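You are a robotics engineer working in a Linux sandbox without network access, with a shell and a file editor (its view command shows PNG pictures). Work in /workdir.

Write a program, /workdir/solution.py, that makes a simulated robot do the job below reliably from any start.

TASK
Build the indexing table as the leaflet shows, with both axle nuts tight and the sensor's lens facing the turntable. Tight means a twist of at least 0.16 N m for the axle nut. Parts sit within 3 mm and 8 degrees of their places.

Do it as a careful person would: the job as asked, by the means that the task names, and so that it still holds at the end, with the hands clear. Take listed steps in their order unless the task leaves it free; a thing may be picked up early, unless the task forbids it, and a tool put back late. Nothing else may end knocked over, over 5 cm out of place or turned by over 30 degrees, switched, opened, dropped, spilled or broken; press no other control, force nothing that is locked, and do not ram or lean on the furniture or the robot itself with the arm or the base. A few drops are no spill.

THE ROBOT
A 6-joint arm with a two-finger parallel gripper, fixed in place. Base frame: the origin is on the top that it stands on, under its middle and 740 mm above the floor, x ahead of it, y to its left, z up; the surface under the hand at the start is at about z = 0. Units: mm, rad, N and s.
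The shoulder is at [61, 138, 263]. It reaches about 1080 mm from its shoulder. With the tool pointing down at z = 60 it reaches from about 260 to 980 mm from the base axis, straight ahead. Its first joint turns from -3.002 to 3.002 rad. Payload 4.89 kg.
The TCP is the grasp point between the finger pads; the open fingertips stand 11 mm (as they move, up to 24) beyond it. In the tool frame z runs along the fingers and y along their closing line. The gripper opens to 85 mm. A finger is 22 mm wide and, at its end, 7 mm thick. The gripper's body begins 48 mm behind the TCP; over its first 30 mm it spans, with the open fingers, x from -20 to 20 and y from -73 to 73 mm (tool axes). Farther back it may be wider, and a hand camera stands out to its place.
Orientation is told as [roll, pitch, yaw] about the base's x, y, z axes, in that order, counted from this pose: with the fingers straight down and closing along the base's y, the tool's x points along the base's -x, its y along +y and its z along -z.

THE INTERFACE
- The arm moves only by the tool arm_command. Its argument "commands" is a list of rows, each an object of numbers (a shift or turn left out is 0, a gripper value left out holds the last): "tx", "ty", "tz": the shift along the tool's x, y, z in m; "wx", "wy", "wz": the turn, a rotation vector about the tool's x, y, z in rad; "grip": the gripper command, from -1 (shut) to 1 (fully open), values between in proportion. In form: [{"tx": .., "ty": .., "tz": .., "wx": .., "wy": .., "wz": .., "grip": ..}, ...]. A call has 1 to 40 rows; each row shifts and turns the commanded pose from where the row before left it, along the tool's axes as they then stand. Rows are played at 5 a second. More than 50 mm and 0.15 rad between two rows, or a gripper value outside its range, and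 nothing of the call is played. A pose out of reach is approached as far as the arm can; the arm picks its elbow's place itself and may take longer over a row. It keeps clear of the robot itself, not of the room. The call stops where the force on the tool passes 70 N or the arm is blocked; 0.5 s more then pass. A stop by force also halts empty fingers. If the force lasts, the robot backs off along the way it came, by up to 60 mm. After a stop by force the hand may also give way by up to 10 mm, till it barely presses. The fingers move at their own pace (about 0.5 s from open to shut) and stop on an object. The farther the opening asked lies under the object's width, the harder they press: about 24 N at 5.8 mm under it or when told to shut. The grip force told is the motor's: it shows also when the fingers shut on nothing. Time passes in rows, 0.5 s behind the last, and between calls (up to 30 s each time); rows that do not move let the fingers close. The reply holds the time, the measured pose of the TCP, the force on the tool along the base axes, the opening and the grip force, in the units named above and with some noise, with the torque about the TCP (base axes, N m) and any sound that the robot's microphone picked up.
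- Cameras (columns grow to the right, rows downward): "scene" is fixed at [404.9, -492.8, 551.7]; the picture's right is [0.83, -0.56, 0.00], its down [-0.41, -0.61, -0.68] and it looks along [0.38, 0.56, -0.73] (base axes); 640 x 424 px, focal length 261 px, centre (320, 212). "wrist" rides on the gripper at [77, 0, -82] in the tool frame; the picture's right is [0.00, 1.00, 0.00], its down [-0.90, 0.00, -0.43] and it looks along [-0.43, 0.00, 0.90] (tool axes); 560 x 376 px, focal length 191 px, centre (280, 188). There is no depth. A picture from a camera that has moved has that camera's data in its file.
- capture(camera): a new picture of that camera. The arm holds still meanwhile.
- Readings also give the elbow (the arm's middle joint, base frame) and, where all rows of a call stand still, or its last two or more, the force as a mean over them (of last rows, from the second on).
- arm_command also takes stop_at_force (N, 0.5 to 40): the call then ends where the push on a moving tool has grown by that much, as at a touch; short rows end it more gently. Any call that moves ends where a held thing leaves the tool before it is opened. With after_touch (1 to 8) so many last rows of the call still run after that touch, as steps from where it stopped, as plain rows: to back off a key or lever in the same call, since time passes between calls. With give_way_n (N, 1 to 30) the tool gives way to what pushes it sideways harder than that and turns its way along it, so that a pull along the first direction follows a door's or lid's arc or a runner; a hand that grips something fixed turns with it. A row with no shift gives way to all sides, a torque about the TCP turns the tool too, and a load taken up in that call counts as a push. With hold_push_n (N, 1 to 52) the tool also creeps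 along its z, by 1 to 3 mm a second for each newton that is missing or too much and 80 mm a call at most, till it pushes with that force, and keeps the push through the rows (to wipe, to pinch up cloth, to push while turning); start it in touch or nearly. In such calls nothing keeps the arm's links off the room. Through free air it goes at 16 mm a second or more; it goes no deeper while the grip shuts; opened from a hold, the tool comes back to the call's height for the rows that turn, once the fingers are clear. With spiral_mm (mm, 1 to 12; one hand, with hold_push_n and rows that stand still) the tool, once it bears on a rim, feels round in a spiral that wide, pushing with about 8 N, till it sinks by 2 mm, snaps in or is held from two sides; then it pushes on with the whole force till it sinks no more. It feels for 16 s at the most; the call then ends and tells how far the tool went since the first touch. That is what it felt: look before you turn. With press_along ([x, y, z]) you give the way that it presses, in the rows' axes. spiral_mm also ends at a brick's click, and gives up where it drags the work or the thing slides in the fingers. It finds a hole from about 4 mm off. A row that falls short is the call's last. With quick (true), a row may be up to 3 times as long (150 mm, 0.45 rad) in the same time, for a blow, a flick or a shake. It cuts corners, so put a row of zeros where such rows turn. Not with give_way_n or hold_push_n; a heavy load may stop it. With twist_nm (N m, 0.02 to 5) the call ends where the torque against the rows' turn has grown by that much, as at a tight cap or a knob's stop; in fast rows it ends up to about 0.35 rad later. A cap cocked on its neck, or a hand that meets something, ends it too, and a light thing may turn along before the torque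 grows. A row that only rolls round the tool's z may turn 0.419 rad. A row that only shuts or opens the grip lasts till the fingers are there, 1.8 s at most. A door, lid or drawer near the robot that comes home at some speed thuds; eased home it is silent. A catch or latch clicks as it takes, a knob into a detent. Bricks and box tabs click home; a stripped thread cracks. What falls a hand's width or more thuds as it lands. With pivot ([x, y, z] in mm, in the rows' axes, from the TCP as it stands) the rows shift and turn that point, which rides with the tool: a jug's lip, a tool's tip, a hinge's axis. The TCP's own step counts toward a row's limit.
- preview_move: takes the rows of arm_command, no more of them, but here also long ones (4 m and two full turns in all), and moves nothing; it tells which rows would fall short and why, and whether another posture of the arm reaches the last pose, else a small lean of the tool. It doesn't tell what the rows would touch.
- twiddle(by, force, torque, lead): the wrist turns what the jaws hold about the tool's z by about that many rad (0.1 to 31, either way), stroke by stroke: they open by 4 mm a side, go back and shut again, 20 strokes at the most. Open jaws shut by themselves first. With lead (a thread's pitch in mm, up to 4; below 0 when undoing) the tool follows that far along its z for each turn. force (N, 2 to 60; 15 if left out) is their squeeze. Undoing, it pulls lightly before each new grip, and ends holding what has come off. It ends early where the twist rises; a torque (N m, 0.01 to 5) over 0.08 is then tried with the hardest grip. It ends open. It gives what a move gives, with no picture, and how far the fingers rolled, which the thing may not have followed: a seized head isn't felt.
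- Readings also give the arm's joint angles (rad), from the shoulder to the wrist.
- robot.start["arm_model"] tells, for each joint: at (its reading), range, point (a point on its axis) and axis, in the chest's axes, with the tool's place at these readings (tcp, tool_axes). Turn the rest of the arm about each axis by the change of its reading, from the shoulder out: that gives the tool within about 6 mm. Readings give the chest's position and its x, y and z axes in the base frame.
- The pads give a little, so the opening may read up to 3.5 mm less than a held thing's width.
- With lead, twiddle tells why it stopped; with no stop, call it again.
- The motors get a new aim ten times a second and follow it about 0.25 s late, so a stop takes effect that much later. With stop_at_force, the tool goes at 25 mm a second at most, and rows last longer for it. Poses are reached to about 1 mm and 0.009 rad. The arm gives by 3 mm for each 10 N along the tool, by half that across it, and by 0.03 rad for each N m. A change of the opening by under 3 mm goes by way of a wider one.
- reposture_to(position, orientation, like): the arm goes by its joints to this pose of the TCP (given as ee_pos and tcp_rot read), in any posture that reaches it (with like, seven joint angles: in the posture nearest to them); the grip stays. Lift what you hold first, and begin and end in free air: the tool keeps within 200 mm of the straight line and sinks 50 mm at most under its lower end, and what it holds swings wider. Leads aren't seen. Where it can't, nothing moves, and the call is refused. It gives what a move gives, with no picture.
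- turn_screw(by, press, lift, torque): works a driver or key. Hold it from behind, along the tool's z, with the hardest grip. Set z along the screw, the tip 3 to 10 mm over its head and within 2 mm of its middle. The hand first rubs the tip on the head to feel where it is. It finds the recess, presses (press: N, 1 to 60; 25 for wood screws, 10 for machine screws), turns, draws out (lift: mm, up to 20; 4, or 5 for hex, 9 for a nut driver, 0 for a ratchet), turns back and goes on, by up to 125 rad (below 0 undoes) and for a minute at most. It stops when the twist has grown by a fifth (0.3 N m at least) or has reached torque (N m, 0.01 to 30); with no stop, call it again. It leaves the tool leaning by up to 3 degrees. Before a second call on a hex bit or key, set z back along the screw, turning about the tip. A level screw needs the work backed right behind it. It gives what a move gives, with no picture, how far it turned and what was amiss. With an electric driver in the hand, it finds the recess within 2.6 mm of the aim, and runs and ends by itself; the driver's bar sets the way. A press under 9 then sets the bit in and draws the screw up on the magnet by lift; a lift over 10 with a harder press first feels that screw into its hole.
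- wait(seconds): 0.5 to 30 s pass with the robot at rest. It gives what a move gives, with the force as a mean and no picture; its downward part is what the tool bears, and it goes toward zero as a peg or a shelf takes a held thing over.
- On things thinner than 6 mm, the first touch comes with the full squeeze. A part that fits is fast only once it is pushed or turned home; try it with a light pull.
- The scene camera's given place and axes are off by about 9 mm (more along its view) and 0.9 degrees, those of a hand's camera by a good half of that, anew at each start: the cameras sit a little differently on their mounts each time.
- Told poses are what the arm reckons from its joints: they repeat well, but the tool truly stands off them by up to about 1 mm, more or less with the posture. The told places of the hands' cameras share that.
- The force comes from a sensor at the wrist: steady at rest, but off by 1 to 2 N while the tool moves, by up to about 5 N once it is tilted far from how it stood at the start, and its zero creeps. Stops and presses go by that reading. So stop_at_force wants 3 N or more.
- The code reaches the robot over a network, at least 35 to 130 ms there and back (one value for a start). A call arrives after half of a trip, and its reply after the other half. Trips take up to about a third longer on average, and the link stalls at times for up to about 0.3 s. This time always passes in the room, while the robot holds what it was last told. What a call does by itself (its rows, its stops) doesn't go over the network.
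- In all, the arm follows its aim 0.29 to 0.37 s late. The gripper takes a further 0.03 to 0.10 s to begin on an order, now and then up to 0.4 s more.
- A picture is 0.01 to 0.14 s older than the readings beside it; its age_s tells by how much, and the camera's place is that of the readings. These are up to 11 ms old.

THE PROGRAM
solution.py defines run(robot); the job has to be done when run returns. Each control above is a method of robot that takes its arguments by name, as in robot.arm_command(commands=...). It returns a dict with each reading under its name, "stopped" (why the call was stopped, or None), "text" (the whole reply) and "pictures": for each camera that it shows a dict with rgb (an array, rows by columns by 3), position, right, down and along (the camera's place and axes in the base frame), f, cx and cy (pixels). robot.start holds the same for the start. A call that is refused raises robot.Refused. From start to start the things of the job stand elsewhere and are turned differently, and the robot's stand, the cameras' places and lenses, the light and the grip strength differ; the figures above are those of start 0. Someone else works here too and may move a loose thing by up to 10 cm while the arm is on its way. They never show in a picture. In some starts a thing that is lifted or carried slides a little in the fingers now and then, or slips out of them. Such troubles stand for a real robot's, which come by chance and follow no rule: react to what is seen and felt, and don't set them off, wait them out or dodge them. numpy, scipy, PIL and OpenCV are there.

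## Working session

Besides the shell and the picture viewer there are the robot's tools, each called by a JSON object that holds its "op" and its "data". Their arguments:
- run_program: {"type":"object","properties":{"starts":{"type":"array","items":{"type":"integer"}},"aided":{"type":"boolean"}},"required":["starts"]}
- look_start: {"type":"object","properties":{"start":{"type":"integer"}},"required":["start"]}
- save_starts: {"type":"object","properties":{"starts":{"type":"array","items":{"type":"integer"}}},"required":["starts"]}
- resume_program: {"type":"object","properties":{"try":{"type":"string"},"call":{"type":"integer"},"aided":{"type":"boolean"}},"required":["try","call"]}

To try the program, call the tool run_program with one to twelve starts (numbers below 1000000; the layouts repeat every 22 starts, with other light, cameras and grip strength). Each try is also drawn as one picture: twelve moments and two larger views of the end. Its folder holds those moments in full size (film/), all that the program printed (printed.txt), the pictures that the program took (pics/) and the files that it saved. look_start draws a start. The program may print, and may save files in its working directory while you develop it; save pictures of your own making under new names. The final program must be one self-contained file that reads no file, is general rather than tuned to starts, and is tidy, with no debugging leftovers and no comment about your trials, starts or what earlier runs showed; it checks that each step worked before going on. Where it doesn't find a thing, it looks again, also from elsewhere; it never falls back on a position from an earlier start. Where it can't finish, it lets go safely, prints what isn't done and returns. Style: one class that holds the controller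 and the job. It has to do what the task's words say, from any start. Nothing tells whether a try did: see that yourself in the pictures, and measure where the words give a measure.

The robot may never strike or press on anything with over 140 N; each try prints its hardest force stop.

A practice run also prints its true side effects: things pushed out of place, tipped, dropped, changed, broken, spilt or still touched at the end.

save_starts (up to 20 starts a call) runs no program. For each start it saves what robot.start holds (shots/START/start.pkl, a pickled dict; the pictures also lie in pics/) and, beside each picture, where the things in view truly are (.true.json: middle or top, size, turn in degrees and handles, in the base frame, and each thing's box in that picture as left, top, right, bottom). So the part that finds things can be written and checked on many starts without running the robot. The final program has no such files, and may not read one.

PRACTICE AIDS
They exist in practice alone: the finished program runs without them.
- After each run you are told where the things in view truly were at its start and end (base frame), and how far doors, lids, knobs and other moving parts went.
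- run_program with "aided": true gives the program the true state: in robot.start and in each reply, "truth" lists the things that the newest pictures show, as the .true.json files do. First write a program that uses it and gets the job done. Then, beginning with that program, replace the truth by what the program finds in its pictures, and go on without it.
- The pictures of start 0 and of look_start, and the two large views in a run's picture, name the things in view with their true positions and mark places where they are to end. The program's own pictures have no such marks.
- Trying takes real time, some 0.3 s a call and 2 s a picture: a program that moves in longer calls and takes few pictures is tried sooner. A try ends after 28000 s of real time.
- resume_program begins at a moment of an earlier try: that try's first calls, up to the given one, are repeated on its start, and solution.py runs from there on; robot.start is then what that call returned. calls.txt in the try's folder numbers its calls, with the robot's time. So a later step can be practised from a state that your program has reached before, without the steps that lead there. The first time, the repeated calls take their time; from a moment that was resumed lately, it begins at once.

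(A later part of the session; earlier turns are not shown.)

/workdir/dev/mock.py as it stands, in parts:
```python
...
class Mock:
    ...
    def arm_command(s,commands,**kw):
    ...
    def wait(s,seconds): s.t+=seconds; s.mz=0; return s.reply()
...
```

```bash
cd /workdir && cat src/a_head.py src/b_shapes.py
```

```text
"""Builds the Geneva indexing table of the leaflet.

Every part is modelled as a stack of prisms.  The edges of these models are
fitted to the wrist camera's pictures: to calibrate the camera's mount, to find
the parts, to see how they lie in the fingers and to check that they are home.
Units are mm, rad and N, in the robot's base frame.
"""
from functools import lru_cache
from types import SimpleNamespace as Record

import cv2
import numpy as np
from scipy.spatial.transform import Rotation


# ---------------------------------------------------------------- part models
# A footprint is a function (x, y) -> signed distance, negative inside.

def disc(radius, cx=0.0, cy=0.0):
    return lambda x, y: np.hypot(x - cx, y - cy) - radius


def box(half_x, half_y, cx=0.0, cy=0.0):
    return lambda x, y: np.maximum(abs(x - cx) - half_x, abs(y - cy) - half_y)


def cut(body, hole):
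    return lambda x, y: np.maximum(body(x, y), -hole(x, y))


def fourfold(shape):
    return lambda x, y: shape(np.maximum(abs(x), abs(y)), np.minimum(abs(x), abs(y)))


def slot(x, y):
    return np.maximum(abs(x - y) / 2 ** 0.5 - 3.7, 25.0 - (x + y) / 2 ** 0.5)


def crank(x, y):
    return np.maximum(abs(y) - 20.0 + 0.15 * x, abs(x - 47.0) - 28.0)


def lobes(x, y):
    phase = abs(np.arctan2(y, x) * 8 / np.pi % 1 - 0.5)
    return np.hypot(x, y) - 19.3 - 3.4 * phase


def arrow(x, y):
    head = np.maximum(-x, (abs(y) + 0.8 * (x - 8.0)) / 1.28)
    return np.minimum(head, box(4.5, 2.2, -2.5)(x, y))


def outward(shape, xy):
    x, y = xy.T
    slope = np.c_[shape(x + 0.01, y) - shape(x - 0.01, y), shape(x, y + 0.01) - shape(x, y - 0.01)]
    return slope / (np.linalg.norm(slope, axis=1, keepdims=True) + 1e-12)


def at_height(xy, z):
    return np.c_[xy, np.full(len(xy), z)]


def prism(shape, low, high, bevel=0.0, weight=1.0, from_above=True):
    """An upright solid, with points and outward normals along its outline.

    weight tells how much its edges count, and from_above whether they do while the part stands.
    """
    cell = 0.25
    xs, ys = np.arange(-135, 135, cell), np.arange(-80, 80, cell)
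    inside = (shape(*np.meshgrid(xs, ys)) < 0).astype(np.uint8)
    points = []
    for loop in cv2.findContours(inside, cv2.RETR_LIST, cv2.CHAIN_APPROX_NONE)[0]:
        count = int(5 * (len(loop) * cell) ** 0.5)
        pixels = loop[np.linspace(0, len(loop), count, endpoint=False).astype(int), 0]
        points.append(np.c_[xs[pixels[:, 0]], ys[pixels[:, 1]]])
    xy = np.vstack(points)
    for _ in range(3):
        xy = xy - outward(shape, xy) * shape(*xy.T)[:, None]
    normal = outward(shape, xy)
    along = 0.8 * normal[:, ::-1] * [-1, 1]
    smooth = np.maximum(abs(shape(*(xy + along).T)), abs(shape(*(xy - along).T))) < 0.13
    return Record(shape=shape, low=low, high=high, bevel=bevel, weight=weight, from_above=from_above,
                  rims=np.vstack([at_height(xy, low), at_height(xy, high)]),
                  xy=xy[smooth], normal=normal[smooth], tangent=at_height(along[smooth] / 0.8, 0))


MODELS = {
    "base": [prism(box(130, 70), 0, 12, 1.5), prism(box(43.15, 7.15, -75, -58), 12.4, 12.4),
             prism(box(10, 10, -112), 12, 62, 1.1), prism(box(6, 6, -112), 62, 78, 1.2),
             prism(disc(5, -10), 12, 77, 0.5, 0), prism(disc(4, -10), 77, 89, 0.9, 0.3),
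             prism(disc(5, 90), 12, 71, 0.5, 0), prism(disc(4, 90), 71, 83, 0.9, 0.3)],
    "long spacer": [prism(cut(disc(10.9), disc(5.3)), 0, 17)],
    "short spacer": [prism(cut(disc(10.9), disc(5.3)), 0, 10)],
    "drive wheel": [prism(cut(disc(56), disc(73, 100)), 6, 16), prism(crank, 0, 6, 0, 0.5), prism(disc(20), 0, 6, 0, 0),
                    prism(disc(16), 16, 34, 1.0, 0.2), prism(box(10, 10), 34, 47, 1.5, 0.3),
                    prism(disc(5.1), 47, 47), prism(disc(3.3, 70.7), 6, 17, 0, 0)],
    "star wheel": [prism(fourfold(cut(cut(disc(71), disc(56.6, 100)), slot)), 0, 8),
                   prism(disc(19), 8, 27, 1.0, 0.2), prism(box(11, 11), 27, 46, 1.5, 0.3),
                   prism(disc(5.1), 46, 46)],
    "hand wheel": [prism(cut(lobes, box(10.2, 10.2)), 0, 14)],
    "turntable": [prism(cut(disc(75), disc(19)), 0, 6), prism(cut(disc(21), box(11.2, 11.2)), 0, 20),
                  prism(fourfold(disc(4, 50)), 6, 13, 0.8, 0.3)],
    "nut": [prism(disc(14.2), 4, 14, 0.9), prism(cut(disc(9.5), disc(4.2)), 0, 4), prism(disc(4.2), 14, 14)],
    "nest": [prism(cut(disc(23.55), disc(20.55)), 0, 16), prism(disc(22), -0.3, 7, 0, 0),
             prism(disc(4.1), 7, 7, 0, 0.6), prism(disc(4.1), -0.3, -0.3, 0, 0.6)],
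    "sensor": [prism(box(12, 12), 19.3, 28, 1.0), prism(arrow, 28.4, 28.4), prism(box(6.2, 6.2), 0, 0),
               prism(box(12, 12), 0, 17.3, from_above=False), prism(box(2, 6, 14), 14, 26, 0, 0.2, from_above=False)],
}


def traits(count, colour, inner, outer, period, width=0.0, grip_low=0.0):
    """How a part is told (its colour at the inner radius, bare mat at the outer one), after
    what turn it looks the same (0: round), and how wide and how far down it is gripped."""
    return Record(count=count, colour=colour, inner=inner, outer=outer, period=period,
                  width=width, grip_low=grip_low)


FULL, QUARTER = 2 * np.pi, np.pi / 2
PARTS = {
    "base": traits(1, "slate", 58, 158, FULL),
    "long spacer": traits(1, "yellow", 8, 19, 0, 22, 8.5),
    "short spacer": traits(1, "red", 8, 19, 0, 22, 3.0),
    "drive wheel": traits(1, "orange", 50, 66, FULL, 32, 19.0),
    "star wheel": traits(1, "grey", 38, 77, QUARTER, 38, 11.0),
    "hand wheel": traits(1, "blue", 17, 28, QUARTER, 42, 2.5),
    "turntable": traits(1, "grey", 69, 82, QUARTER, 42, 8.0),
    "nut": traits(2, "grey", 10, 22, 0, 28.5, 3.0),
    "nest": traits(4, "grey", 20, 31, 0, 48, 3.0),
    "sensor": traits(1, "yellow", 10, 24, FULL, 24, 12.0),
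}

REVERSIBLE = ("long spacer", "short spacer", "hand wheel")
```

```bash
cd /workdir && cp -r src tmp/src_037 && cat src/d_planning.py src/d_stray.py
```

```text
# -------------------------------------------------------- reach and clearance

DOWN = np.diag([-1.0, 1.0, -1.0])
SHOULDER = np.array([60.0, 0.0, 263.0])  # on the first joint's axis
UPPER_ARM, FOREARM, SIDE_OFFSET, WRIST_LINK, HAND = 425.0, 392.0, 134.0, 100.0, 242.0
HANDY_LEAN = 0.75
ROBOT_STAND = [Record(shape=box(151, 130), low=67, high=101), Record(shape=disc(112), low=0, high=260)]


def tool_pose(position, yaw, lean=0.0, roll=0.0):
    return frame(position, Rotation.from_euler("xyz", [roll, lean, yaw]).as_matrix() @ DOWN)


def raised(pose, height):
    return placed(0, 0, height) @ pose


def lean_of(pose):
    return np.arccos(min(-pose[2, 2], 1.0))


def backed_off(grasp, distance):
    """A pose from which the open fingers slide down along what they are to grip; aslant if they lean far."""
    way = [0, 0, 1] - grasp[2, 1] * grasp[:3, 1] - (lean_of(grasp) > HANDY_LEAN) * grasp[:3, 2]
    return placed(*distance * unit(way)) @ grasp


def polar(point):
    """Bearing and distance from the first joint."""
    x, y = point[:2] - SHOULDER[:2]
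    return np.arctan2(y, x), np.hypot(x, y)


def from_polar(bearing, distance, height):
    return np.r_[SHOULDER[:2] + distance * turn_z(bearing)[:2, 0], height]


def posture(pose):
    """How the arm stands at a tool pose: its heading, its last joint's roll, and whether it gets there."""
    wrist = pose[:3, 3] - HAND * pose[:3, 2]
    bearing, distance = polar(wrist)
    heading = bearing - np.arcsin(min(SIDE_OFFSET / distance, 1.0))
    ahead, left, _ = turn_z(heading).T
    link = np.cross(pose[:3, 2], left)
    link /= np.linalg.norm(link)
    joint = wrist - WRIST_LINK * link - SHOULDER
    span = np.hypot(joint @ ahead, joint[2])
    fold = np.arccos(np.clip((UPPER_ARM ** 2 + span ** 2 - FOREARM ** 2) / (2 * UPPER_ARM * span), -1, 1))
    upper_lean = np.arctan2(joint @ ahead, joint[2]) - fold
    balls = hand_balls(55)
    room = (distance_to(apply(pose, balls[:, :3]), ROBOT_STAND) - balls[:, 3]).min()
    return Record(heading=heading, roll=np.arctan2(link @ pose[:3, 1], -link @ pose[:3, 0]),
                  lowest=min(wrist[2], joint[2] + SHOULDER[2]),
                  reached=distance > 300 and span < 803 and upper_lean > -0.15 and room > 6)


def reachable(pose):
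    arm = posture(pose)
    return arm.reached and abs(arm.roll) < 2.75 and arm.lowest > 115


def coordinates(pose):
    """Bearing, distance, height, yaw, lean and roll; the yaw is unwound like the last joint."""
    roll, lean, yaw = Rotation.from_matrix(pose[:3, :3] @ DOWN).as_euler("xyz")
    heading = posture(pose).heading
    return np.r_[polar(pose[:3, 3]), pose[2, 3], heading + wrap(yaw - heading), lean, roll]


def within_reach(values):
    """The pose with these coordinates, shifted out or in as far as the arm needs."""
    bearing, distance, height, *angles = values
    for shift in np.arange(0, 300, 4) * (1 if distance < 600 else -1):
        pose = tool_pose(from_polar(bearing, distance + shift, height), *angles)
        if posture(pose).reached:
            return pose
    raise RuntimeError("a pose is out of reach")


def sweep(start, end):
    """Poses on the way between two sets of coordinates, round the robot's body."""
    change = end - start
    length = np.linalg.norm(change[:3] * [max(start[1], end[1]), 1, 1])
    count = int(np.ceil(max(length / 42, np.linalg.norm(change[3:]) / 0.14)))
    return [within_reach(start + change * (index + 1) / count) for index in range(count)]


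def turned_over(kind, pose, turn=(np.pi, 0, 0)):
    """A part's pose after a turn about its own middle."""
    return pose @ motion_about(np.array([0, 0, height_of(kind) / 2]), np.r_[0, 0, 0, turn])


def grasp_pose(kind, pose, yaw, lean):
    """The tool pose that grips a part with the fingers' lowest corner just past its axis."""
    part, side = PARTS[kind], 1 if lean >= 0 else -1
    past = side * np.interp(abs(lean), (0, 0.36, 0.7, 1.1), (11, 4.5, 4.5, 2))
    corner = turn_z(yaw) @ [past, 0, part.grip_low]
    return pose @ tool_pose(corner, yaw, lean) @ placed(side * 11, 0, -tip_reach(part.width))


def grasps(thing, table_z):
    """The ways to grip a part; for one that is upside down, those that leave room for a quarter turn."""
    kind, pose, leans = thing.kind, thing.pose, np.arange(-6, 20) * 0.06
    if pose[2, 2] < -0.4:
        pose, leans = turned_over(kind, pose), [-0.5]
    width, uphill = PARTS[kind].width, np.arctan2(pose[2, 1], pose[2, 0])
    yaws = np.arange(4) * QUARTER if kind == "sensor" else uphill + np.arange(32) * FULL / 32
    tips = np.array([(x, side * (width / 2 + 7), tip_reach(width)) for x in (-11, 11) for side in (-1, 1)])
    poses = (grasp_pose(kind, pose, yaw, lean) for yaw in yaws for lean in leans)
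    return [pose for pose in poses
            if apply(pose, tips)[:, 2].min() > table_z + 1 and reachable(pose) and reachable(backed_off(pose, 12))]


@lru_cache
def hand_balls(opening):
    """The gripper and its camera as balls: x, y, z in the tool frame and radius."""
    half, tip = opening / 2, tip_reach(opening)
    limb = [(8, half + 3.5, tip - 3.5, 3.5), (7, half + 8, tip - 18, 7), (7, half + 10, tip - 34, 8),
            (11, half + 21, tip - 50, 10), (11, half + 21, tip - 75, 10)]
    balls = [(across * x, side * y, z, radius) for x, y, z, radius in limb
             for across in (-1, 0, 1) for side in (-1, 1)]
    balls += [(0, 0, z, 45) for z in range(-110, -280, -40)]
    return np.array(balls + [(80, 0, -92, 32), (45, 0, -110, 25)])


def distance_to(points, solids):
    return np.min([np.maximum(solid.shape(points[..., 0], points[..., 1]),
                              np.maximum(solid.low - points[..., 2], points[..., 2] - solid.high))
                   for solid in solids], axis=0)


def clearance(points, things):
    """How far the points are from the things and from the robot's stand."""
    apart = [distance_to(unapply(thing.pose, points), MODELS[thing.kind]) for thing in things]
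    return np.min(apart + [distance_to(points, ROBOT_STAND)], axis=0)


# ----------------------------------------------------- parts that have fallen

def evidence(view, kind, known, border):
    """For each pixel: 1 if it looks like a missing part, 0 if that cannot be told, -1 if it does not."""
    masks, colour = colour_masks(view), PARTS[kind].colour
    alike = masks[colour]
    if colour == "grey":
        shade = view.brightness / np.median(view.brightness[masks["mat"]])
        alike = alike & (shade < 0.8) | masks["slate"] & (shade < 0.5) if kind == "nest" else alike & (shade > 0.6)
    unexplained = cv2.fillPoly(np.zeros_like(view.clear), [project(view, border).astype(np.int32)], 1)
    for thing in known:
        if thing.kind == kind or kind != "nest" and PARTS[thing.kind].colour in (colour, "slate"):
            for solid in MODELS[thing.kind][thing.kind == "base":]:
                pixels = project(view, apply(thing.pose, solid.rims)).round().astype(np.int32)
                cv2.fillConvexPoly(unexplained, cv2.convexHull(pixels), 0)
    return (np.where(alike, cv2.erode(unexplained, np.ones((5, 5))), -1.0) * view.clear).astype(np.float32)


def fallen_spots(views, clue_of, kind, lost_at):
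    """The places where a patch of a missing part's colour and size lies unexplained; likeliest first."""
    plan = bench_map(views, lost_at, 750, masks=lambda view: {kind: np.maximum(clue_of(view), 0)})
    size = PARTS[kind].inner / plan.cell
    score = cv2.GaussianBlur(plan.shares[kind], (0, 0), 0.7 * size)
    score -= 0.7 * cv2.GaussianBlur(plan.shares[kind], (0, 0), 2 * size)
    found = peaks(plan, score, 8, PARTS[kind].outer + 20, 0.04)
    return [spot for spot, _ in sorted(found, key=lambda peak: np.hypot(*(peak[0] - lost_at)) / 250 - np.log(peak[1]))]


def edge_field(view):
    """Each pixel's edge as a vector at twice its normal's angle, so that blurring keeps lines and drops grain."""
    gx, gy = view.gradient
    field = np.dstack([(gx * gx - gy * gy).sum(axis=2), 2 * (gx * gy).sum(axis=2)])
    return field * view.clear[..., None] / (np.linalg.norm(field, axis=2, keepdims=True) + 3 * FAINT ** 2)


def tumble(views, clues, kind, spot):
    """Lets poses of every attitude climb towards a part's colour and edges; gives the best ones."""
    def scores(axes, places, maps):
        points = rows[:, :3] @ axes.transpose(0, 2, 1) + places[:, None]
        tangents = rows[:, 3:] @ axes.transpose(0, 2, 1)
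        total = 0.1 * np.minimum(points[..., 2].min(axis=1) + 3, 0) - (np.hypot(*(places - spot).T[:2]) > 45)
        for view, field in zip(views, maps):
            pixels, normals = image_normals(view, points, tangents)
            (colour, cos, sin), (x, y) = sample(field, pixels).T, normals.T
            total += (colour + cos * (x * x - y * y) + sin * 2 * x * y).mean(axis=0)
        return total

    chance, middle, count = np.random.default_rng(0), height_of(kind) / 2, 1200
    rows = np.vstack([np.c_[at_height(solid.xy, z - middle), solid.tangent]
                      for solid in MODELS[kind] if solid.weight for z in {solid.low, solid.high}])
    rows = chance.permutation(rows)[:100]
    angles = np.c_[chance.uniform(0, FULL, count), chance.integers(3, size=count) * QUARTER,
                   chance.uniform(0, FULL, count)]
    axes = Rotation.from_euler("zyz", angles).as_matrix()
    places = spot + chance.uniform((-30, -30, 5), (30, 30, 70), (count, 3))
    fields = [np.dstack([cv2.dilate(clue, np.ones((3, 3))), edge_field(view)]) for view, clue in zip(views, clues)]
    for blur in np.geomspace(PARTS[kind].outer / 7, 1, 4):
        maps = [cv2.GaussianBlur(field, (0, 0), blur) * np.float32([0.5, blur ** 0.5, blur ** 0.5]) for field in fields]
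        best = scores(axes, places, maps)
        for _ in range(50):
            steps = chance.normal(0, 2 * blur, (len(best), 6)) * chance.random((len(best), 6)) ** 2
            new_axes = Rotation.from_rotvec(steps[:, 3:] / PARTS[kind].outer).as_matrix() @ axes
            new_places = places + steps[:, :3] * [1, 1, 2]
            score = scores(new_axes, new_places, maps)
            better = score > best
            axes[better], places[better], best[better] = new_axes[better], new_places[better], score[better]
        keep = np.argsort(-best)[:len(best) // 3]
        axes, places = axes[keep], places[keep]
    return [frame(*pose) @ placed(0, 0, -middle) for pose in zip(places, axes)]


def laid_flat(kind, pose, level):
    """The pose that a part takes as it drops onto its nearest face."""
    axis = pose[:3, abs(pose[2, :3]).argmax()]
    turn = unit(np.cross(axis, [0, 0, axis[2]])) * np.arccos(min(abs(axis[2]), 1.0))
    pose = turned_over(kind, pose, turn @ pose[:3, :3])
    return raised(pose, level - apply(pose, rims_of(kind))[:, 2].min())


def standing_poses(views, kind, spot, built):
    """Where a part may stand near a spot, either way up: on the table or level with a built part's top."""
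    for level in {spot[2]} | {round(thing.pose[2, 3] + MODELS[thing.kind][0].high) for thing in built}:
        for pose in (placed(*spot[:2], level), turned_over(kind, placed(*spot[:2], level))):
            yield search(views, [Record(kind=kind, pose=pose)], [], 30, 1.5)[0] @ pose


def locate_fallen(views, clues, kind, spot, built):
    """Finds a part that rests in any attitude near a spot of the table; flat on the table is the likeliest."""
    def fits(pose):
        flat = laid_flat(kind, pose, spot[2])
        yield fit(views, [Record(kind=kind, pose=flat)], built, (5, 5, 0.2, 0, 0, 0.2), about=placed(*flat[:3, 3])), 0.1
        free = fit(views, [Record(kind=kind, pose=pose)], built, (5, 5, 5, 0.2, 0.2, 0.2))
        rims = apply(free.pose, rims_of(kind))
        air = min(clearance(rims, built).min(), rims[:, 2].min() - spot[2])
        yield free, np.interp(air, (-11, -1, 2, 10), (-0.8, 0, 0, -0.08))

    def best_fit(poses):
        return max((each for pose in poses for each in fits(pose)),
                   key=lambda each: each[0].seen ** 0.5 * (each[0].quality + each[1] - 0.3))[0]

    part = PARTS[kind]
    pose = best_fit([*tumble(views, clues, kind, spot), *standing_poses(views, kind, spot, built)]).pose
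    pose = best_fit(turned_over(kind, pose, turn) for turn in Rotation.create_group("O").as_rotvec()).pose
    if kind in REVERSIBLE and pose[:3, 2] @ (SHOULDER + [0, 0, 1500] - pose[:3, 3]) < 0:
        pose = turned_over(kind, pose)
    return best_fit(pose @ placed(0, 0, 0, turn) for turn in np.arange(0, part.period + 0.01, 5 / part.outer))
```

```bash
cd /workdir && sed -n 1,340p src/e_job.py
```

```text
# -------------------------------------------------------------------- the job

def leaflet_step(kind, onto, seat, peg):
    """A part, what it goes onto, its seat there and the height of the peg over that seat."""
    return Record(kind=kind, onto=onto, seat=seat, peg=peg)


STEPS = [leaflet_step("long spacer", "base", (-10, 0, 12), 77),
         leaflet_step("short spacer", "base", (90, 0, 12), 71),
         leaflet_step("drive wheel", "base", (90, 0, 22), 61),
         leaflet_step("star wheel", "base", (-10, 0, 29), 60),
         leaflet_step("hand wheel", "drive wheel", (0, 0, 34), 27),
         leaflet_step("turntable", "star wheel", (0, 0, 27), 33),
         leaflet_step("nut", "base", (-10, 0, 77), 12),
         leaflet_step("nut", "base", (90, 0, 71), 12),
         leaflet_step("nest", "turntable", (50, 0, 6), 7),
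         leaflet_step("nest", "turntable", (0, 50, 6), 7),
         leaflet_step("nest", "turntable", (0, -50, 6), 7),
         leaflet_step("nest", "turntable", (-50, 0, 6), 7),
         leaflet_step("sensor", "base", (-112, 0, 62), 16)]
HEADROOM = 61.0     # how far the TCP keeps over things on its way
SURE = 0.5          # the share of a model's edges that a picture has to bear out
TOUCH = 7.0         # the force that ends a guarded move
THREAD_START = 7.0  # how far over its seat a nut rests before it is turned
THREAD_LEAD = 1.25
TIGHT = 0.16        # N m
SEATED = 2.3        # how far over its seat a part may seem to be
STILL = {"tz": 0.0}
CAMERAS = ("scene", "wrist")


class TableBuilder:
    """The arm's controller and the job.  A RuntimeError tells that a step has to be tried again."""

    def __init__(self, robot):
        self.robot = robot
        self.troubles = (RuntimeError, ValueError, robot.Refused)
        self.mount = self.mat = self.carried = self.held = None
        self.loose, self.built, self.blocked_grasps = [], [], []
        self.steps_left = list(STEPS)
        self.aim = np.eye(4)
        self.note(robot.start)
        first = make_view(robot.start["pictures"]["wrist"], self.tool, self.opening)
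        self.camera_to_tool = np.linalg.inv(first.told) @ self.tool
        self.bearing = self.bench_bearing(robot.start["pictures"])

    # ---- moving

    def note(self, reply):
        self.tool = tool_pose(reply["ee_pos"], *reply["tcp_rot"][::-1])
        self.opening = reply["grip_width"]
        if reply["stopped"] or np.linalg.norm(self.tool[:3, 3] - self.aim[:3, 3]) > 3:
            self.aim = self.tool
        if self.carried and self.opening < 8:
            lost, self.carried = self.carried, None
            raise RuntimeError(f"the {lost.kind} has slipped out of the fingers")
        return reply

    def rows(self, path, step=45.0):
        """The rows that lead the aim along a path, which it takes as done."""
        rows = []
        for pose in path:
            shift = unapply(self.aim, pose[:3, 3])
            turn = Rotation.from_matrix(self.aim[:3, :3].T @ pose[:3, :3]).as_rotvec()
            count = 1 + int(max(np.linalg.norm(shift) / step, np.linalg.norm(turn) / 0.148))
            for index in range(count):
                own = Rotation.from_rotvec(-turn * index / count).apply(shift) / 1000
                rows.append(dict(zip(("tx", "ty", "tz", "wx", "wy", "wz"), (np.r_[own, turn] / count).tolist())))
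            self.aim = pose
        return rows

    def play(self, rows, **options):
        """Plays the rows and tells whether they ran to their end."""
        for first in range(0, len(rows), 40):
            reply = self.robot.arm_command(commands=rows[first:first + 40], **options)
            if reply["stopped"]:
                break
        return not self.note(reply)["stopped"]

    def go(self, pose, step=45.0, **options):
        return self.play(self.rows([pose], step) + 2 * [STILL], **options)

    def follow(self, corners):
        """Goes through a list of coordinates, keeping to what the arm reaches."""
        self.aim = self.tool
        corners = [coordinates(self.tool)] + corners
        path = [self.tool] + [pose for leg in zip(corners, corners[1:]) for pose in sweep(*leg)]
        if not self.play(self.rows(path[1:]) + 2 * [STILL]) or np.linalg.norm(self.tool - path[-1]) > 8:
            self.go(self.aim @ placed(0, 0, -40), 4, stop_at_force=TOUCH)
            raise RuntimeError("the arm did not get to its goal")

    def cruise(self):
        """The TCP's height on the way: over everything, also with what hangs from the hand."""
        top = max((apply(thing.pose, rims_of(thing.kind))[:, 2].max() for thing in self.others()), default=90)
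        hang = -(rims_of(self.carried.kind) @ (self.tool @ self.held)[2, :3]).min() if self.carried else 0
        return top + hang + HEADROOM

    def travel(self, goal, height=None):
        """Up, across and down to a pose, or to the nearest one in reach."""
        floor = np.where(np.arange(6) == 2, self.cruise() if height is None else height, -np.inf)
        start, end = coordinates(self.tool), coordinates(goal)
        self.follow([np.maximum(start, floor), np.maximum(end, floor), end])

    def settle(self, pose, point=np.zeros(3)):
        """Brings a point of the tool over where the pose has it, as the joints' friction leaves it off."""
        for _ in range(4):
            miss = (apply(pose, point) - apply(self.tool, point))[:2]
            if np.linalg.norm(miss) < 0.5:
                return
            self.go(placed(*0.8 * miss, 0) @ self.aim)

    def grip(self, opening):
        rows = [{"grip": float(np.clip(opening / 42.5 - 1, -1, 1))}, STILL]
        if not self.play(rows) and self.opening < opening - 3:  # a stop halts the fingers as they open
            self.play(rows)

    def holds(self, kind):
        return -4.5 < self.opening - PARTS[kind].width < 5

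    # ---- looking

    def look(self):
        view = make_view(self.robot.capture(camera="wrist")["pictures"]["wrist"], self.tool, self.opening)
        view.tool = self.tool = view.told @ self.camera_to_tool
        return mount_view(view, np.eye(4), 22) if self.mount is None else mount_view(view, self.mount)

    def look_from(self, pose, height=None):
        self.travel(pose, height)
        return self.look()

    def bench_bearing(self, pictures):
        """The direction in which the mat runs out from the robot."""
        views = [make_view(pictures[camera], self.tool, self.opening) for camera in CAMERAS]
        mount_view(views[1], np.eye(4), 22)
        plan = bench_map(views, SHOULDER, 1000, 10)
        strip = np.array([[(x, y, 0) for x in range(200, 900, 20) for y in range(-150, 151, 30)]])
        bench = plan.shares["mat"] + 0.7 * plan.shares["slate"]
        return max(np.arange(-2.4, 2.8, 0.05),
                   key=lambda bearing: read_plan(plan, bench, apply(placed(*SHOULDER, bearing), strip)).mean())

    def overview(self, yaw=0.0, height=200):
        """Pictures of the whole bench."""
        poses = [tool_pose(from_polar(self.bearing, distance, 240), self.bearing + yaw, lean)
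                 for distance, lean in ((680, 0.3), (860, 0), (500, 0.3), (330, 0.6))]
        self.travel(poses[0], height)
        self.grip(85)
        return [self.look()] + [self.look_from(pose) for pose in poses[1:]]

    def map_of(self, views):
        return bench_map(views, from_polar(self.bearing, 520, 0), 600)

    def survey(self, attempt):
        """Calibrates the wrist camera on the base and finds the parts."""
        if attempt:
            pictures = {camera: self.robot.capture(camera=camera)["pictures"][camera] for camera in CAMERAS}
            self.bearing = self.bench_bearing(pictures)
        views = self.overview(0.5 * np.sin(2 * attempt), 320)
        base = rough_base(self.map_of(views))
        if base is None:
            raise RuntimeError("the base is not to be seen")
        spot, bearing = base.pose[:2, 3], polar(base.pose[:3, 3])[0]
        stances = ((-2.6, 200, 0), (-1.5, 135, 0.3), (0, 135, 0), (0, 200, 0.4), (1.2, 135, 0), (2.2, 150, 0.3))
        close = [self.look_from(tool_pose([*spot, height], bearing + yaw, lean), 0) for yaw, height, lean in stances]
        mount = rough_mount(close, base)
        if mount is None:
            raise RuntimeError("the base is not clear in the pictures")
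        views += close
        mount = calibrate(views, [base], mount, (3, 3, 2, 1.5, 1, 0.8))
        if fit(views, [base], [], np.zeros(6)).quality < 0.65:
            raise RuntimeError("the pictures of the base disagree")
        self.built = [base]
        self.mat = mat_of(self.map_of(views))
        self.loose = detect(views, self.mat.plan, self.missing(), self.built, base.pose[2, 3])
        self.mount = calibrate(views, self.built + self.loose, mount, (1.2, 0.8, 0.8))

    def others(self, *things):
        return [other for other in self.built + self.loose if all(other is not thing for thing in things)]

    def forget(self, *things):
        self.loose = self.others(*things, *self.built)

    def table_z(self):
        return self.built[0].pose[2, 3]

    def missing(self):
        return [kind for kind, part in PARTS.items() if sum(thing.kind == kind for thing in self.others()) < part.count]

    def update_loose(self, views):
        """Forgets the loose parts that the pictures show to be gone, and looks for the missing ones."""
        def still_there(thing):
            view, = best_views(views, thing.pose, 1)
            found = locate([view], thing, self.others(thing), 3, 1.5, 0)
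            in_sight = found.seen > 30 and gap(view.camera, thing.pose) < view.camera[2, 3]
            return found.quality > 0.33 or not in_sight

        self.loose = list(filter(still_there, self.loose))
        if self.missing():
            self.loose += detect(views, self.map_of(views), self.missing(), self.others(), self.table_z())

    def clear_of_leaflet(self, spot):
        """The nearest place in the strip of open mat that runs along the base."""
        base = self.built[0].pose
        along, across, _ = unapply(base, np.r_[spot, 0])
        sides = np.linspace(across, 0, 30)
        lines = apply(base, np.array([[(x, y, 0) for x in range(-180, 181, 20)] for y in sides]))
        room = read_plan(self.mat.plan, self.mat.room, lines).min(axis=1)
        return apply(base, np.array([along, sides[np.minimum(room, 25).argmax()], 0]))

    def clue(self, view, kind):
        return evidence(view, kind, self.others(), self.mat.border)

    def inspect(self, kind, spot):
        """Looks from four sides how a part lies near a spot."""
        (bearing, distance), height = polar(self.clear_of_leaflet(spot)), 100 + 1.4 * PARTS[kind].outer
        views = [self.look_from(tool_pose(from_polar(bearing, max(distance + out, 300), height), bearing + yaw, lean))
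                 for yaw, out, lean in ((-1.5, 0, 0), (0, 0, 0.1), (0, 100, 0.5), (1.5, 0, 0))]
        clues = [self.clue(view, kind) for view in views]
        return locate_fallen(views, clues, kind, np.r_[spot, self.table_z()], self.built)

    def may_be_loose(self, kind, place):
        """Whether a find is none of the known parts and lies on the mat, or in line with its open strip."""
        if any(thing.kind == kind and np.linalg.norm(thing.pose[:3, 3] - place) < 8 for thing in self.others()):
            return False
        in_line = np.linalg.norm((place - self.clear_of_leaflet(place[:2]))[:2]) < 50
        return in_line or read_plan(self.mat.plan, self.mat.room, place[None, None]).item() > 0

    def hunt(self, kind):
        """Looks for a missing part, which may lie in any attitude and on top of other things."""
        def untried(spot):
            return all(np.linalg.norm(spot - other) > 15 for other in tried)

        lost_at, tried, best = self.tool[:2, 3], [], Record(quality=0.0)
        for yaw in (0.0, -0.9, 0.7):
            views, known = self.overview(yaw), self.others()
            self.see_built(best_views(views, self.built[0].pose), [])
            self.update_loose(views)
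            new = [thing for thing in self.others(*known) if thing.kind == kind]
            self.forget(*new)
            spots = [thing.pose[:2, 3] for thing in new]
            spots += list(filter(untried, fallen_spots(views, lambda view: self.clue(view, kind), kind, lost_at)))[:3]
            if yaw:  # it may not stand out from what it lies on
                spots += [self.seat_of(step)[:2, 3] for step in STEPS[6:] if self.parts_built(step.onto)]
            for spot in filter(untried, spots):
                tried.append(spot)
                found = self.inspect(kind, spot)
                if found.seen > 100 and found.quality > best.quality and self.may_be_loose(kind, found.pose[:3, 3]):
                    best = found
                if best.quality > SURE:
                    break
            if best.quality > 0.37:
                self.loose.append(Record(kind=kind, pose=best.pose))
                return

    def find(self, step):
        """The loose part to take for a step.  One that is missing or has fallen comes first."""
        if step.kind in self.missing():
            self.hunt(step.kind)
        found = [thing for thing in self.loose if thing.kind == step.kind]
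        if not found:
            raise LookupError(f"the {step.kind} is not to be seen")
        seat = self.seat_of(step)
        return min(found, key=lambda thing: (thing.pose[2, 3] < self.table_z() + 4, gap(thing.pose, seat)))

    def parts_built(self, *kinds):
        return [thing for thing in self.built if thing.kind in kinds]

    def seat_of(self, step):
        return self.parts_built(step.onto)[0].pose @ placed(*step.seat)

    def see_built(self, views, others):
        """Updates where the assembly stands and how its wheels are turned."""
        for grid, enough in (((3, 1), 0.4), ((120, 4, np.arange(-12, 13) * 0.05), 0.6)):
            start = search(views, self.built, others, *grid)[0]
            found = fit(views, self.built, others, (9, 9, 0.1, 0, 0, 0.01), start)
            if found.quality > enough:
                break
        else:
            raise RuntimeError("the assembly is not where it was")
        for thing in self.built:
            thing.pose = found.motion @ thing.pose
        for wheel in self.parts_built("drive wheel", "star wheel", "hand wheel", "turntable"):
            group = [wheel] + (self.parts_built("nest") if wheel.kind == "turntable" else [])
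            around = self.others(*group) + others
            found = fit(views, group, around, (0.5, 0.5, 0, 0, 0, 0.02), spreads=(3, 2, 1.3, 0.9, 0.8))
            if found.quality < 0.7 and wheel.kind in ("drive wheel", "hand wheel"):
                spun = locate(views, wheel, around, 0, 1.2, FULL)
                found = spun if spun.quality > found.quality + 0.1 and spun.seen > 0.7 * found.seen else found
            if found.quality > SURE and found.seen > 25:
                motion = spin(wheel.pose, yaw_of(found.motion))
                for thing in group:
                    thing.pose = motion @ thing.pose

    def see_on_peg(self, step, seat, rests=0.0):
        """Looks how much too high a part sits on its peg; in doubt, from a second and third side too."""
        over = raised(self.tool, max(135 - self.tool[2, 3], 0))
        slack = (0.3, 0.3, 3, 0, 0, 0.1 if PARTS[step.kind].period else 0)
        thing, views = Record(kind=step.kind, pose=seat, step=step), []
        for aside in ([0, -60, 0], [-50, 0, 10], [50, -10, 10]):
            views.append(self.look_from(placed(*turn_z(self.bearing) @ aside) @ over, 135))
            self.see_built(views, [thing])
            thing.pose = frame(self.seat_of(step)[:3, 3], seat[:3, :3])
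            found = max((fit(views, [thing], self.built, slack, placed(0, 0, z)) for z in range(0, step.peg + 2, 2)),
                        key=lambda f: f.quality - 0.002 * f.motion[2, 3])
            excess = found.motion[2, 3] - rests
            if found.quality > SURE and excess < 1.5:
                break
        if found.quality < 0.35:
            raise RuntimeError(f"the {step.kind} is not on its peg")
        thing.pose = found.pose
        return thing, excess

    # ---- planning

    def room_at(self, points, things):
        """How far the points are from the things, the robot's stand and the leaflet, which leans off the mat."""
        leaflet = 0.89 * read_plan(self.mat.plan, self.mat.room, points) + 0.45 * points[..., 2]
        return np.minimum(clearance(points, things), leaflet)

    def merits(self, poses, opening, things):
        """Rates tool poses: the hand should be clear, upright and not wound up."""
        balls = hand_balls(opening)
        points = np.array([apply(pose, balls[:, :3]) for pose in poses])
        room = (self.room_at(points, things) - balls[:, 3]).min(axis=1)
        leans, rolls = np.transpose([(lean_of(pose), posture(pose).roll) for pose in poses])
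        return np.minimum(room, 12) + 4 * np.minimum(room, 3) - 14 * leans - 0.4 * rolls ** 2

    def best_placing(self, kind, seat, held, things, period=None):
        """The merit and the turn about the seat of the best way to put a held part there."""
        turns = np.arange(0, FULL - 0.01, period or PARTS[kind].period or FULL / 24)
        options = [(turn, spin(seat, turn) @ seat @ np.linalg.inv(held)) for turn in turns]
        options = [(turn, pose) for turn, pose in options if reachable(pose) and reachable(raised(pose, 50))]
        if not options:
            return -np.inf, 0.0
        turns, poses = zip(*options)
        return max(zip(self.merits(poses, PARTS[kind].width + 10, things), turns))

    def choose_grasp(self, thing, seat):
        """The grasp that suits best both where the part lies and where it is to go."""
```

```bash
cd /workdir && sed -n 341,660p src/e_job.py; ls runs | tail -8; cat runs/03[78]*/printed.txt | cut -c1-400
```

```text
        poses = grasps(thing, self.table_z())
        if not poses:
            raise RuntimeError(f"the {thing.kind} is out of reach")
        near = [other for other in self.others(thing) if gap(other.pose, thing.pose) < 300]
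        merits = np.min([self.merits([backed_off(pose, back) for pose in poses], PARTS[thing.kind].width + 16, near)
                         for back in (0, 18)], axis=0)
        for blocked in self.blocked_grasps:
            merits -= [20 * (gap(pose, blocked) < 25) * (pose[:3, 1] @ blocked[:3, 1]) ** 4 for pose in poses]
        if thing.kind == "sensor":  # the fingers keep off the lens where they can
            merits -= [25 * abs(pose[:3, 1] @ thing.pose[:3, 0]) for pose in poses]
        return poses[max(np.argsort(-merits)[:25], key=lambda index: merits[index] + self.best_placing(
            thing.kind, seat, np.linalg.inv(poses[index]) @ thing.pose, self.built)[0])]

    def way_out(self, thing):
        """The lift and the level shift after which a part can rise past whatever juts out over it."""
        rims = apply(thing.pose, rims_of(thing.kind))

        def merit(move):
            path = np.vstack([np.linspace(move * [0, 0, 1], move, 7), np.linspace(move, [*move[:2], 110], 7)])
            room = np.minimum(clearance(rims + path[:, None], self.others()).min(axis=1), 12)
            return (room.min() + room.mean()) / 2 - 0.02 * np.linalg.norm(move)

        rise = rims + np.arange(4, 90, 2)[:, None, None] * [0, 0, 1]
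        if distance_to(rise, ROBOT_STAND).min() > 12 and clearance(rise, self.built[1:]).min() > -2:
            return np.array([0.0, 0.0, 25.0])
        return max((turn_z(heading) @ [length, 0, lift] for length in (0, 25, 50, 80, 120) for lift in (3, 10, 25, 42)
                    for heading in polar(thing.pose[:3, 3])[0] + np.arange(14) * FULL / 14), key=merit)

    def free_spots(self, kind):
        """Bare places on the mat that are near the hand and well in reach, with their merits; best first."""
        spots = np.array([[from_polar(self.bearing + side / distance, distance, 5) for side in range(-270, 271, 30)]
                          for distance in range(380, 820, 30)])
        crank = Record(kind="drive wheel", pose=self.built[0].pose @ placed(90, 0, 0))
        room = np.minimum(self.room_at(spots, self.others() + [crank]) - PARTS[kind].outer, 35)
        merits = (room - 0.02 * np.linalg.norm(spots - self.tool[:3, 3], axis=2)).ravel()
        return [(merits[index], placed(*spots.reshape(-1, 3)[index, :2], self.table_z()))
                for index in np.argsort(-merits)[:60]]

    # ---- handling

    def pick(self, thing, seat):
        """Takes a part in the fingers, in a way that suits its seat, and lifts it."""
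        kind, part = thing.kind, PARTS[thing.kind]
        swing, enough = (FULL, SURE) if upright(thing.pose) else (0, 0.25)
        grasp = self.choose_grasp(thing, seat)
        try:
            self.travel(backed_off(grasp, max(125 - grasp[2, 3], 55)))
        except RuntimeError:
            self.blocked_grasps.append(grasp)
            raise
        self.grip(part.width + 16)
        above = self.look()
        found = locate([above], thing, self.others(thing), swing=swing)
        if found.quality < enough or found.seen < 10:
            self.forget(thing)
            if upright(thing.pose):
                self.update_loose([above])
                self.forget(*(other for other in self.loose if gap(other.pose, thing.pose) < 6))
            raise RuntimeError(f"the {kind} is no longer where it was")
        thing.pose, grasp = found.pose, found.motion @ grasp
        if abs(yaw_of(found.motion)) > 0.2:
            raise RuntimeError(f"the {kind} has been turned")
        self.follow([coordinates(backed_off(grasp, 45))])
        way_in = [within_reach(coordinates(backed_off(grasp, back))) for back in (36, 27, 18, 9)]
        self.play(self.rows(way_in + [grasp], 4.6) + 2 * [STILL], stop_at_force=TOUCH)
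        if np.linalg.norm(grasp[:3, 3] - self.tool[:3, 3]) > 3.5:
            self.blocked_grasps.append(grasp)
            if not upright(thing.pose):
                self.forget(thing)
            self.update_loose([above] + self.overview())
            raise RuntimeError(f"something is in the way of the fingers at the {kind}")
        beside = self.look()
        found = locate([above, beside], thing, self.others(thing), 2, 1, 0, z_slack=part.outer / 70)
        if fit([beside], [thing], self.others(thing), np.zeros(6), found.motion).quality < enough - 0.1:
            raise RuntimeError(f"the {kind} is not between the fingers")
        thing.pose, grasp = found.pose, found.motion @ grasp
        if np.linalg.norm(grasp[:3, 3] - self.tool[:3, 3]) > 1.5:
            self.go(placed(*grasp[:3, 3] - self.tool[:3, 3]) @ self.aim, 2, stop_at_force=TOUCH)
        self.grip(0)
        self.forget(thing)
        if not self.holds(kind):
            self.grip(part.width + 16)
            raise RuntimeError(f"the fingers missed the {kind}")
        found = locate([self.look()], thing, self.others(), 3, 1, 0)
        self.held = np.linalg.inv(self.tool) @ (found.pose if found.quality > SURE else thing.pose)
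        self.carried = thing
        move = self.way_out(thing)
        self.go(raised(self.aim, move[2]), 10)
        if move[:2].any():
            self.follow([coordinates(placed(*move[:2], 0) @ self.aim)])

    def see_carried(self, view):
        """Updates how the carried part lies in the fingers."""
        thing = self.carried
        thing.pose = self.tool @ self.held
        found = locate_held(view, thing)
        if found.quality < 0.35:
            raise RuntimeError(f"the {thing.kind} lies askew in the fingers")
        thing.pose, self.held = found.pose, np.linalg.inv(self.tool) @ found.pose

    def push_home(self, seat):
        """Lowers the carried part onto its seat, feeling round and wiggling it where it sticks."""
        for short, remedy in ((1.5, "spiral"), (2, "wiggle"), (3, "spiral"), (3, "wiggle"), (3, None)):
            self.go(raised(self.aim, (seat - self.tool @ self.held)[2, 3] - 3), 2, stop_at_force=TOUCH)
            pose = self.tool @ self.held
            if gap(pose, seat) > 4.5:
                raise RuntimeError(f"the {self.carried.kind} has missed its peg")
            if pose[2, 3] < seat[2, 3] + short:
                return
            press = {"hold_push_n": 9, "press_along": (-self.tool[2, :3]).tolist()}
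            if remedy == "spiral":
                self.play(5 * [STILL], spiral_mm=3, **press)
            elif remedy == "wiggle":
                swings = [spin(pose, 0.07 * np.sin(phase)) @ self.aim for phase in np.linspace(0, FULL, 16)]
                self.play(self.rows(swings), **press)
            self.aim = self.tool
        raise RuntimeError(f"the {self.carried.kind} does not go home")

    def place(self, step):
        """Puts the carried part on its peg and checks that it sits there."""
        kind = step.kind
        rests = THREAD_START if kind == "nut" else 0.0
        ease, turn = self.best_placing(kind, self.seat_of(step), self.held, self.built)
        if ease < -40 or lean_of(self.tool) > HANDY_LEAN:
            raise RuntimeError(f"the {kind} needs another grip")
        turn = placed(0, 0, 0, turn)
        self.travel(raised(self.seat_of(step) @ turn @ np.linalg.inv(self.held), step.peg + 20))
        view = self.look()
        self.see_carried(view)
        self.see_built([view], [self.carried])
        seat = self.seat_of(step) @ turn
        goal = seat @ np.linalg.inv(self.held)
        cramped = self.merits([goal], PARTS[kind].width, self.built)[0] < -15
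        if cramped or gap(goal, self.tool) > 25 or not reachable(goal):
            raise RuntimeError(f"the {kind} needs another grip")
        self.go(raised(goal, step.peg + 4), 4, stop_at_force=TOUCH)
        self.settle(goal, self.held[:3, 3])
        self.push_home(raised(seat, rests))
        self.release()
        thing, excess = self.see_on_peg(step, seat, rests)
        if excess > SEATED:
            self.loose.append(thing)
            raise RuntimeError(f"the {kind} sits {excess:.0f} mm too high")
        thing.pose = placed(*self.seat_of(step)[:3, 3] + [0, 0, rests], yaw_of(thing.pose))
        self.built.append(thing)

    def release(self):
        self.carried = None
        self.grip(self.opening + 10)
        self.follow([coordinates(raised(self.tool, 45))])

    def set_down(self):
        """Lays the carried part on a bare place of the mat: upright or, if the hand cannot lean so far, on its side."""
        thing, options = self.carried, []
        lean = wrap(np.arctan2(self.held[0, 2], -self.held[2, 2]) - 0.39, QUARTER) + 0.39
        for merit, spot in self.free_spots(thing.kind):
            rest = laid_flat(thing.kind, frame(spot[:3, 3], (tool_pose(0, 0, lean) @ self.held)[:3, :3]), spot[2, 3])
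            ease, turn = self.best_placing(thing.kind, rest, self.held, self.others(), FULL / 24)
            options.append((merit + ease, spin(rest, turn) @ rest))
        thing.pose = max(options, key=lambda option: option[0])[1]
        self.travel(raised(thing.pose @ np.linalg.inv(self.held), 45))
        self.go(raised(self.aim, -53), 2.5, stop_at_force=TOUCH)
        self.loose.append(thing)
        self.release()

    def move_aside(self, thing):
        self.pick(thing, self.free_spots(thing.kind)[0][1])
        self.set_down()

    def make_room(self, step):
        """Moves the loose parts that this step's part would cover or shut in."""
        seat = self.seat_of(step)
        for thing in [thing for thing in self.loose if thing.kind != step.kind]:
            x, y, _ = unapply(seat, apply(thing.pose, rims_of(thing.kind))).T
            if min(solid.shape(x, y).min() for solid in MODELS[step.kind]) < 20:
                self.move_aside(thing)

    def square_up(self):
        """Turns the drive wheel back to where the leaflet has it, if a knock has spun it."""
        wheels, base = self.parts_built("drive wheel", "hand wheel"), self.built[0]
        for _ in range(6 if wheels else 0):
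            back = np.clip(wrap(yaw_of(base.pose) - yaw_of(wheels[0].pose)), -0.8, 0.8)
            if abs(back) < 0.07:
                return
            kind, hub = wheels[-1].kind, placed(*wheels[-1].pose[:3, 3] + [0, 0, 4])
            grasp = grasp_pose(kind, hub, self.bearing + wrap(yaw_of(base.pose) - self.bearing, np.pi) - back / 2, 0)
            self.travel(raised(grasp, 60))
            self.grip(PARTS[kind].width + 10)
            self.go(grasp, 4, stop_at_force=TOUCH)
            if self.tool[2, 3] > grasp[2, 3] + 3:
                raise RuntimeError(f"something is in the way of the fingers at the {kind}")
            self.grip(0)
            self.go(spin(hub, back) @ self.aim, twist_nm=0.5)
            motion = spin(hub, yaw_of(self.tool) - yaw_of(grasp))
            for wheel in wheels:
                wheel.pose = motion @ wheel.pose
            self.release()
            self.see_built([self.look_from(placed(*turn_z(self.bearing) @ [50, -60, 0]) @ raised(grasp, 100))], [])

    def tidy_up(self):
        """Leaves the hand empty and the assembly in order, whatever went wrong before."""
        if self.carried:
            self.set_down()
        if self.built:
            self.square_up()

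    def fit_part(self, step):
        self.tidy_up()
        thing = self.find(step)
        for _ in range(6):
            if upright(thing.pose):
                break
            self.move_aside(thing)
            if upright(thing.pose):
                self.forget(thing)
                thing = self.find(step)
        else:
            raise RuntimeError(f"the {step.kind} does not stand up")
        self.make_room(step)
        self.pick(thing, self.seat_of(step))
        self.place(step)

    def twist(self):
        """Twists the nut between the fingers as hard as they can, and tells the highest torque."""
        idle = self.robot.wait(seconds=0.5)["moment"][2]
        self.grip(0)
        torques = [0.0, 0.0]
        while len(torques) < 18 and sorted(torques)[-2] < 1.3 * TIGHT:
            torques.append(self.note(self.robot.arm_command(commands=3 * [{"wz": 0.025}]))["moment"][2] - idle)
        self.grip(PARTS["nut"].width + 14)
        return sorted(torques)[-2]

    def tighten(self, step):
        """Runs the nut that rests on the thread down to its seat and twists it tight."""
        nut, seat = self.built[-1], self.seat_of(step)
        grasp = grasp_pose("nut", placed(*seat[:3, 3]), polar(seat[:3, 3])[0], 0)
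        self.travel(raised(grasp, 35), grasp[2, 3] + 35)
        self.go(raised(grasp, THREAD_START + 3), 4, stop_at_force=TOUCH)
        for _ in range(4):
            self.go(raised(self.aim, max(grasp[2, 3] + 4 - self.aim[2, 3], 0)))
            self.settle(grasp)
            reply = self.note(self.robot.twiddle(by=18, force=20, torque=0.2, lead=THREAD_LEAD))
            self.aim = self.tool
            if reply["stopped"]:
                break
        self.follow([coordinates(raised(grasp, 1))])
        self.settle(grasp)
        torque = self.twist()
        self.follow([coordinates(raised(self.tool, 45))])
        self.built.pop()
        try:
            excess = self.see_on_peg(step, seat)[1]
        finally:
            self.built.append(nut)
        if torque < TIGHT or excess > SEATED:
            raise RuntimeError("the nut is not tight on its seat")
        nut.pose = self.seat_of(step)
        print(f"An axle nut is tight, with a twist of {torque:.2f} N m.")

    def look_over(self):
        """Checks the finished table, and gives the steps whose parts have come off their pegs."""
        def shows(view, thing):
            body = project(view, apply(thing.pose, 0.7 * rims_of(thing.kind)))
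            colour = sample(evidence(view, thing.kind, [], self.mat.border), body[None]).mean()
            return fit([view], [thing], self.others(thing), (1, 1, 1, 0, 0, 0)).quality + 0.15 * colour > 0.35

        self.tidy_up()
        over = [*self.parts_built("turntable")[0].pose[:2, 3], 170]
        views = [self.look_from(tool_pose(over, self.bearing + yaw)) for yaw in (-1.5, 0)]
        self.see_built(views, [])
        gone = [thing for thing in self.parts_built("nest", "sensor") if not any(shows(view, thing) for view in views)]
        self.built = self.others(*gone, *self.loose)
        return [thing.step for thing in gone]

    # ---- the whole job

    def persist(self, action, attempts):
        """Calls action(attempt) till it goes through; the last trouble is passed on."""
        for attempt in range(attempts):
            try:
                return action(attempt)
            except self.troubles as trouble:
                if attempt == attempts - 1:
                    raise
                print(f"Trying again: {trouble}.")

    def assemble(self):
        self.persist(self.survey, 3)
        for _ in range(3):
            for step in list(self.steps_left):
                self.persist(lambda _: self.fit_part(step), 10)
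                if step.kind == "nut":
                    self.persist(lambda _: self.tighten(step), 3)
                self.steps_left.remove(step)
            self.steps_left = self.persist(lambda _: self.look_over(), 3)
            if not self.steps_left:
                return
        raise RuntimeError("parts keep coming off their pegs")

    def withdraw(self):
        self.tidy_up()
        self.travel(tool_pose(from_polar(self.bearing, 560, 240), self.bearing, 0.3))

    def build(self):
        try:
            self.assemble()
            print("Done: the indexing table is built.")
        except (LookupError, *self.troubles) as trouble:
            undone = ", ".join(step.kind for step in self.steps_left) or "the last check"
            print(f"Not done: {undone}, because {trouble}.")
        try:
            self.persist(lambda _: self.withdraw(), 3)
        except self.troubles as trouble:
            print(f"The hand is not clear, because {trouble}.")


def run(robot):
    TableBuilder(robot).build()
035_start205
035_start52
035_start54
035_start57
035_start59
035_start61
036_start1095
037_start201
{'time_s': 240.1, 'ee_pos': [140.1, 235.9, 29.1], 'tcp_rot': [-0.003, 0.237, 1.684], 'contact_force': [-0.4, 0.1, 0.4], 'moment': [0.0, -0.06, 0.0], 'grip_width': 58.4, 'grasp_force': 0.1, 'stopped': None}
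[{'name': 'turntable', 'centre': [140.0, 235.0, 10.0], 'size': [150.0, 150.0, 20.0], 'yaw': 106.0, 'tilt': 0, 'foot_top_z': [0.0, 20.0]}]
{'time_s': 241.4, 'ee_pos': [139.9, 236.5, 30.4], 'tcp_rot': [0.0, 0.238, 1.686], 'contact_force': [0.3, 0.0, 0.1], 'moment': [-0.01, 0.01, -0.04], 'grip_width': 41.6, 'grasp_force': 30.3, 'stopped': 'stopped in row 2: the force on the tool passed its limit at 70 N (the readings are from after the stop); the commanded pose is now the measured one'}
{'time_s': 242.5, 'ee_pos': [140.2, 236.9, 30.8], 'tcp_rot': [0.0, 0.236, 1.686], 'contact_force': [0.1, -0.4, -0.5], 'moment': [0.03, 0.0, -0.05], 'grip_width': 41.6, 'grasp_force': 30.8, 'stopped': None}
{'time_s': 243.9, 'ee_pos': [140.5, 237.4, 30.5], 'tcp_rot': [0.0, 0.236, 1.686], 'contact_force': [0.0, -0.3, 0.1], 'moment': [0.02, -0.02, -0.04], 'grip_width': 58.1, 'grasp_force': 0.0, 'stopped': None}
{'time_s': 245.9, 'ee_pos': [140.4, 237.5, 30.4], 'tcp_rot': [0.0, 0.234, 1.686], 'contact_force': [-0.3, -0.1, -0.5], 'moment': [-0.04, 0.03, -0.07], 'grip_width': 41.6, 'grasp_force': 30.6, 'stopped': None}
{'time_s': 247.2, 'ee_pos': [140.4, 237.5, 30.3], 'tcp_rot': [0.0, 0.234, 1.688], 'contact_force': [-0.5, -0.1, -0.1], 'moment': [0.01, -0.08, -0.01], 'grip_width': 58.1, 'grasp_force': 0.0, 'stopped': None}
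{'time_s': 249.1, 'ee_pos': [140.3, 237.1, 30.3], 'tcp_rot': [0.002, 0.234, 1.686], 'contact_force': [-0.1, 0.1, -0.1], 'moment': [0.06, -0.06, -0.02], 'grip_width': 41.6, 'grasp_force': 30.0, 'stopped': None}
{'time_s': 250.4, 'ee_pos': [140.3, 237.0, 30.4], 'tcp_rot': [0.002, 0.234, 1.686], 'contact_force': [-0.3, 0.1, 0.3], 'moment': [-0.01, -0.06, -0.02], 'grip_width': 58.1, 'grasp_force': 0.0, 'stopped': None}
{'time_s': 252.0, 'ee_pos': [140.3, 237.5, 30.8], 'tcp_rot': [-0.001, 0.232, 1.686], 'contact_force': [1.0, 0.2, -0.1], 'moment': [0.03, 0.08, -0.04], 'grip_width': 41.6, 'grasp_force': 30.1, 'stopped': 'stopped in row 2: the force on the tool passed its limit at 70 N (the readings are from after the stop); the commanded pose is now the measured one'}
```

```bash
cd /workdir && grep -n -A6 "def tip_reach" src/*.py && cat > solution.py <<'EOF'
import numpy as np
def run(robot):
    def show(t,r): print(t, r['ee_pos'], r['contact_force'], r['grip_width'], 'STOP' if r['stopped'] else '')
    lean=0.237
    def up(d): return {'tx':d*np.sin(lean)/1000,'tz':-d*np.cos(lean)/1000}
    r=robot.wait(seconds=0.5); show('start',r)
    for z in (33.5,32,31,30,29):
        for k in range(6):
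            r=robot.arm_command(commands=[up(z-r['ee_pos'][2]),{'tz':0},{'tz':0}]) if abs(z-r['ee_pos'][2])>0.4 else r
            z0=r['ee_pos'][2]
            r=robot.arm_command(commands=[{'grip':-1},{'tz':0}]); show(f'{z} {z0}',r)
            r=robot.arm_command(commands=[{'grip':58/42.5-1},{'tz':0}])
EOF
```

```text
src/c_vision.py:67:def tip_reach(opening):
src/c_vision.py-68-    """How far the fingertips stand beyond the TCP."""
src/c_vision.py-69-    return np.sqrt(57.0 ** 2 - (opening / 2 - 5.0) ** 2) - 32.7
src/c_vision.py-70-
src/c_vision.py-71-
src/c_vision.py-72-def make_view(picture, tool, opening):
src/c_vision.py-73-    """Prepares a picture: its colour gradient, its tint and the told camera pose."""
```

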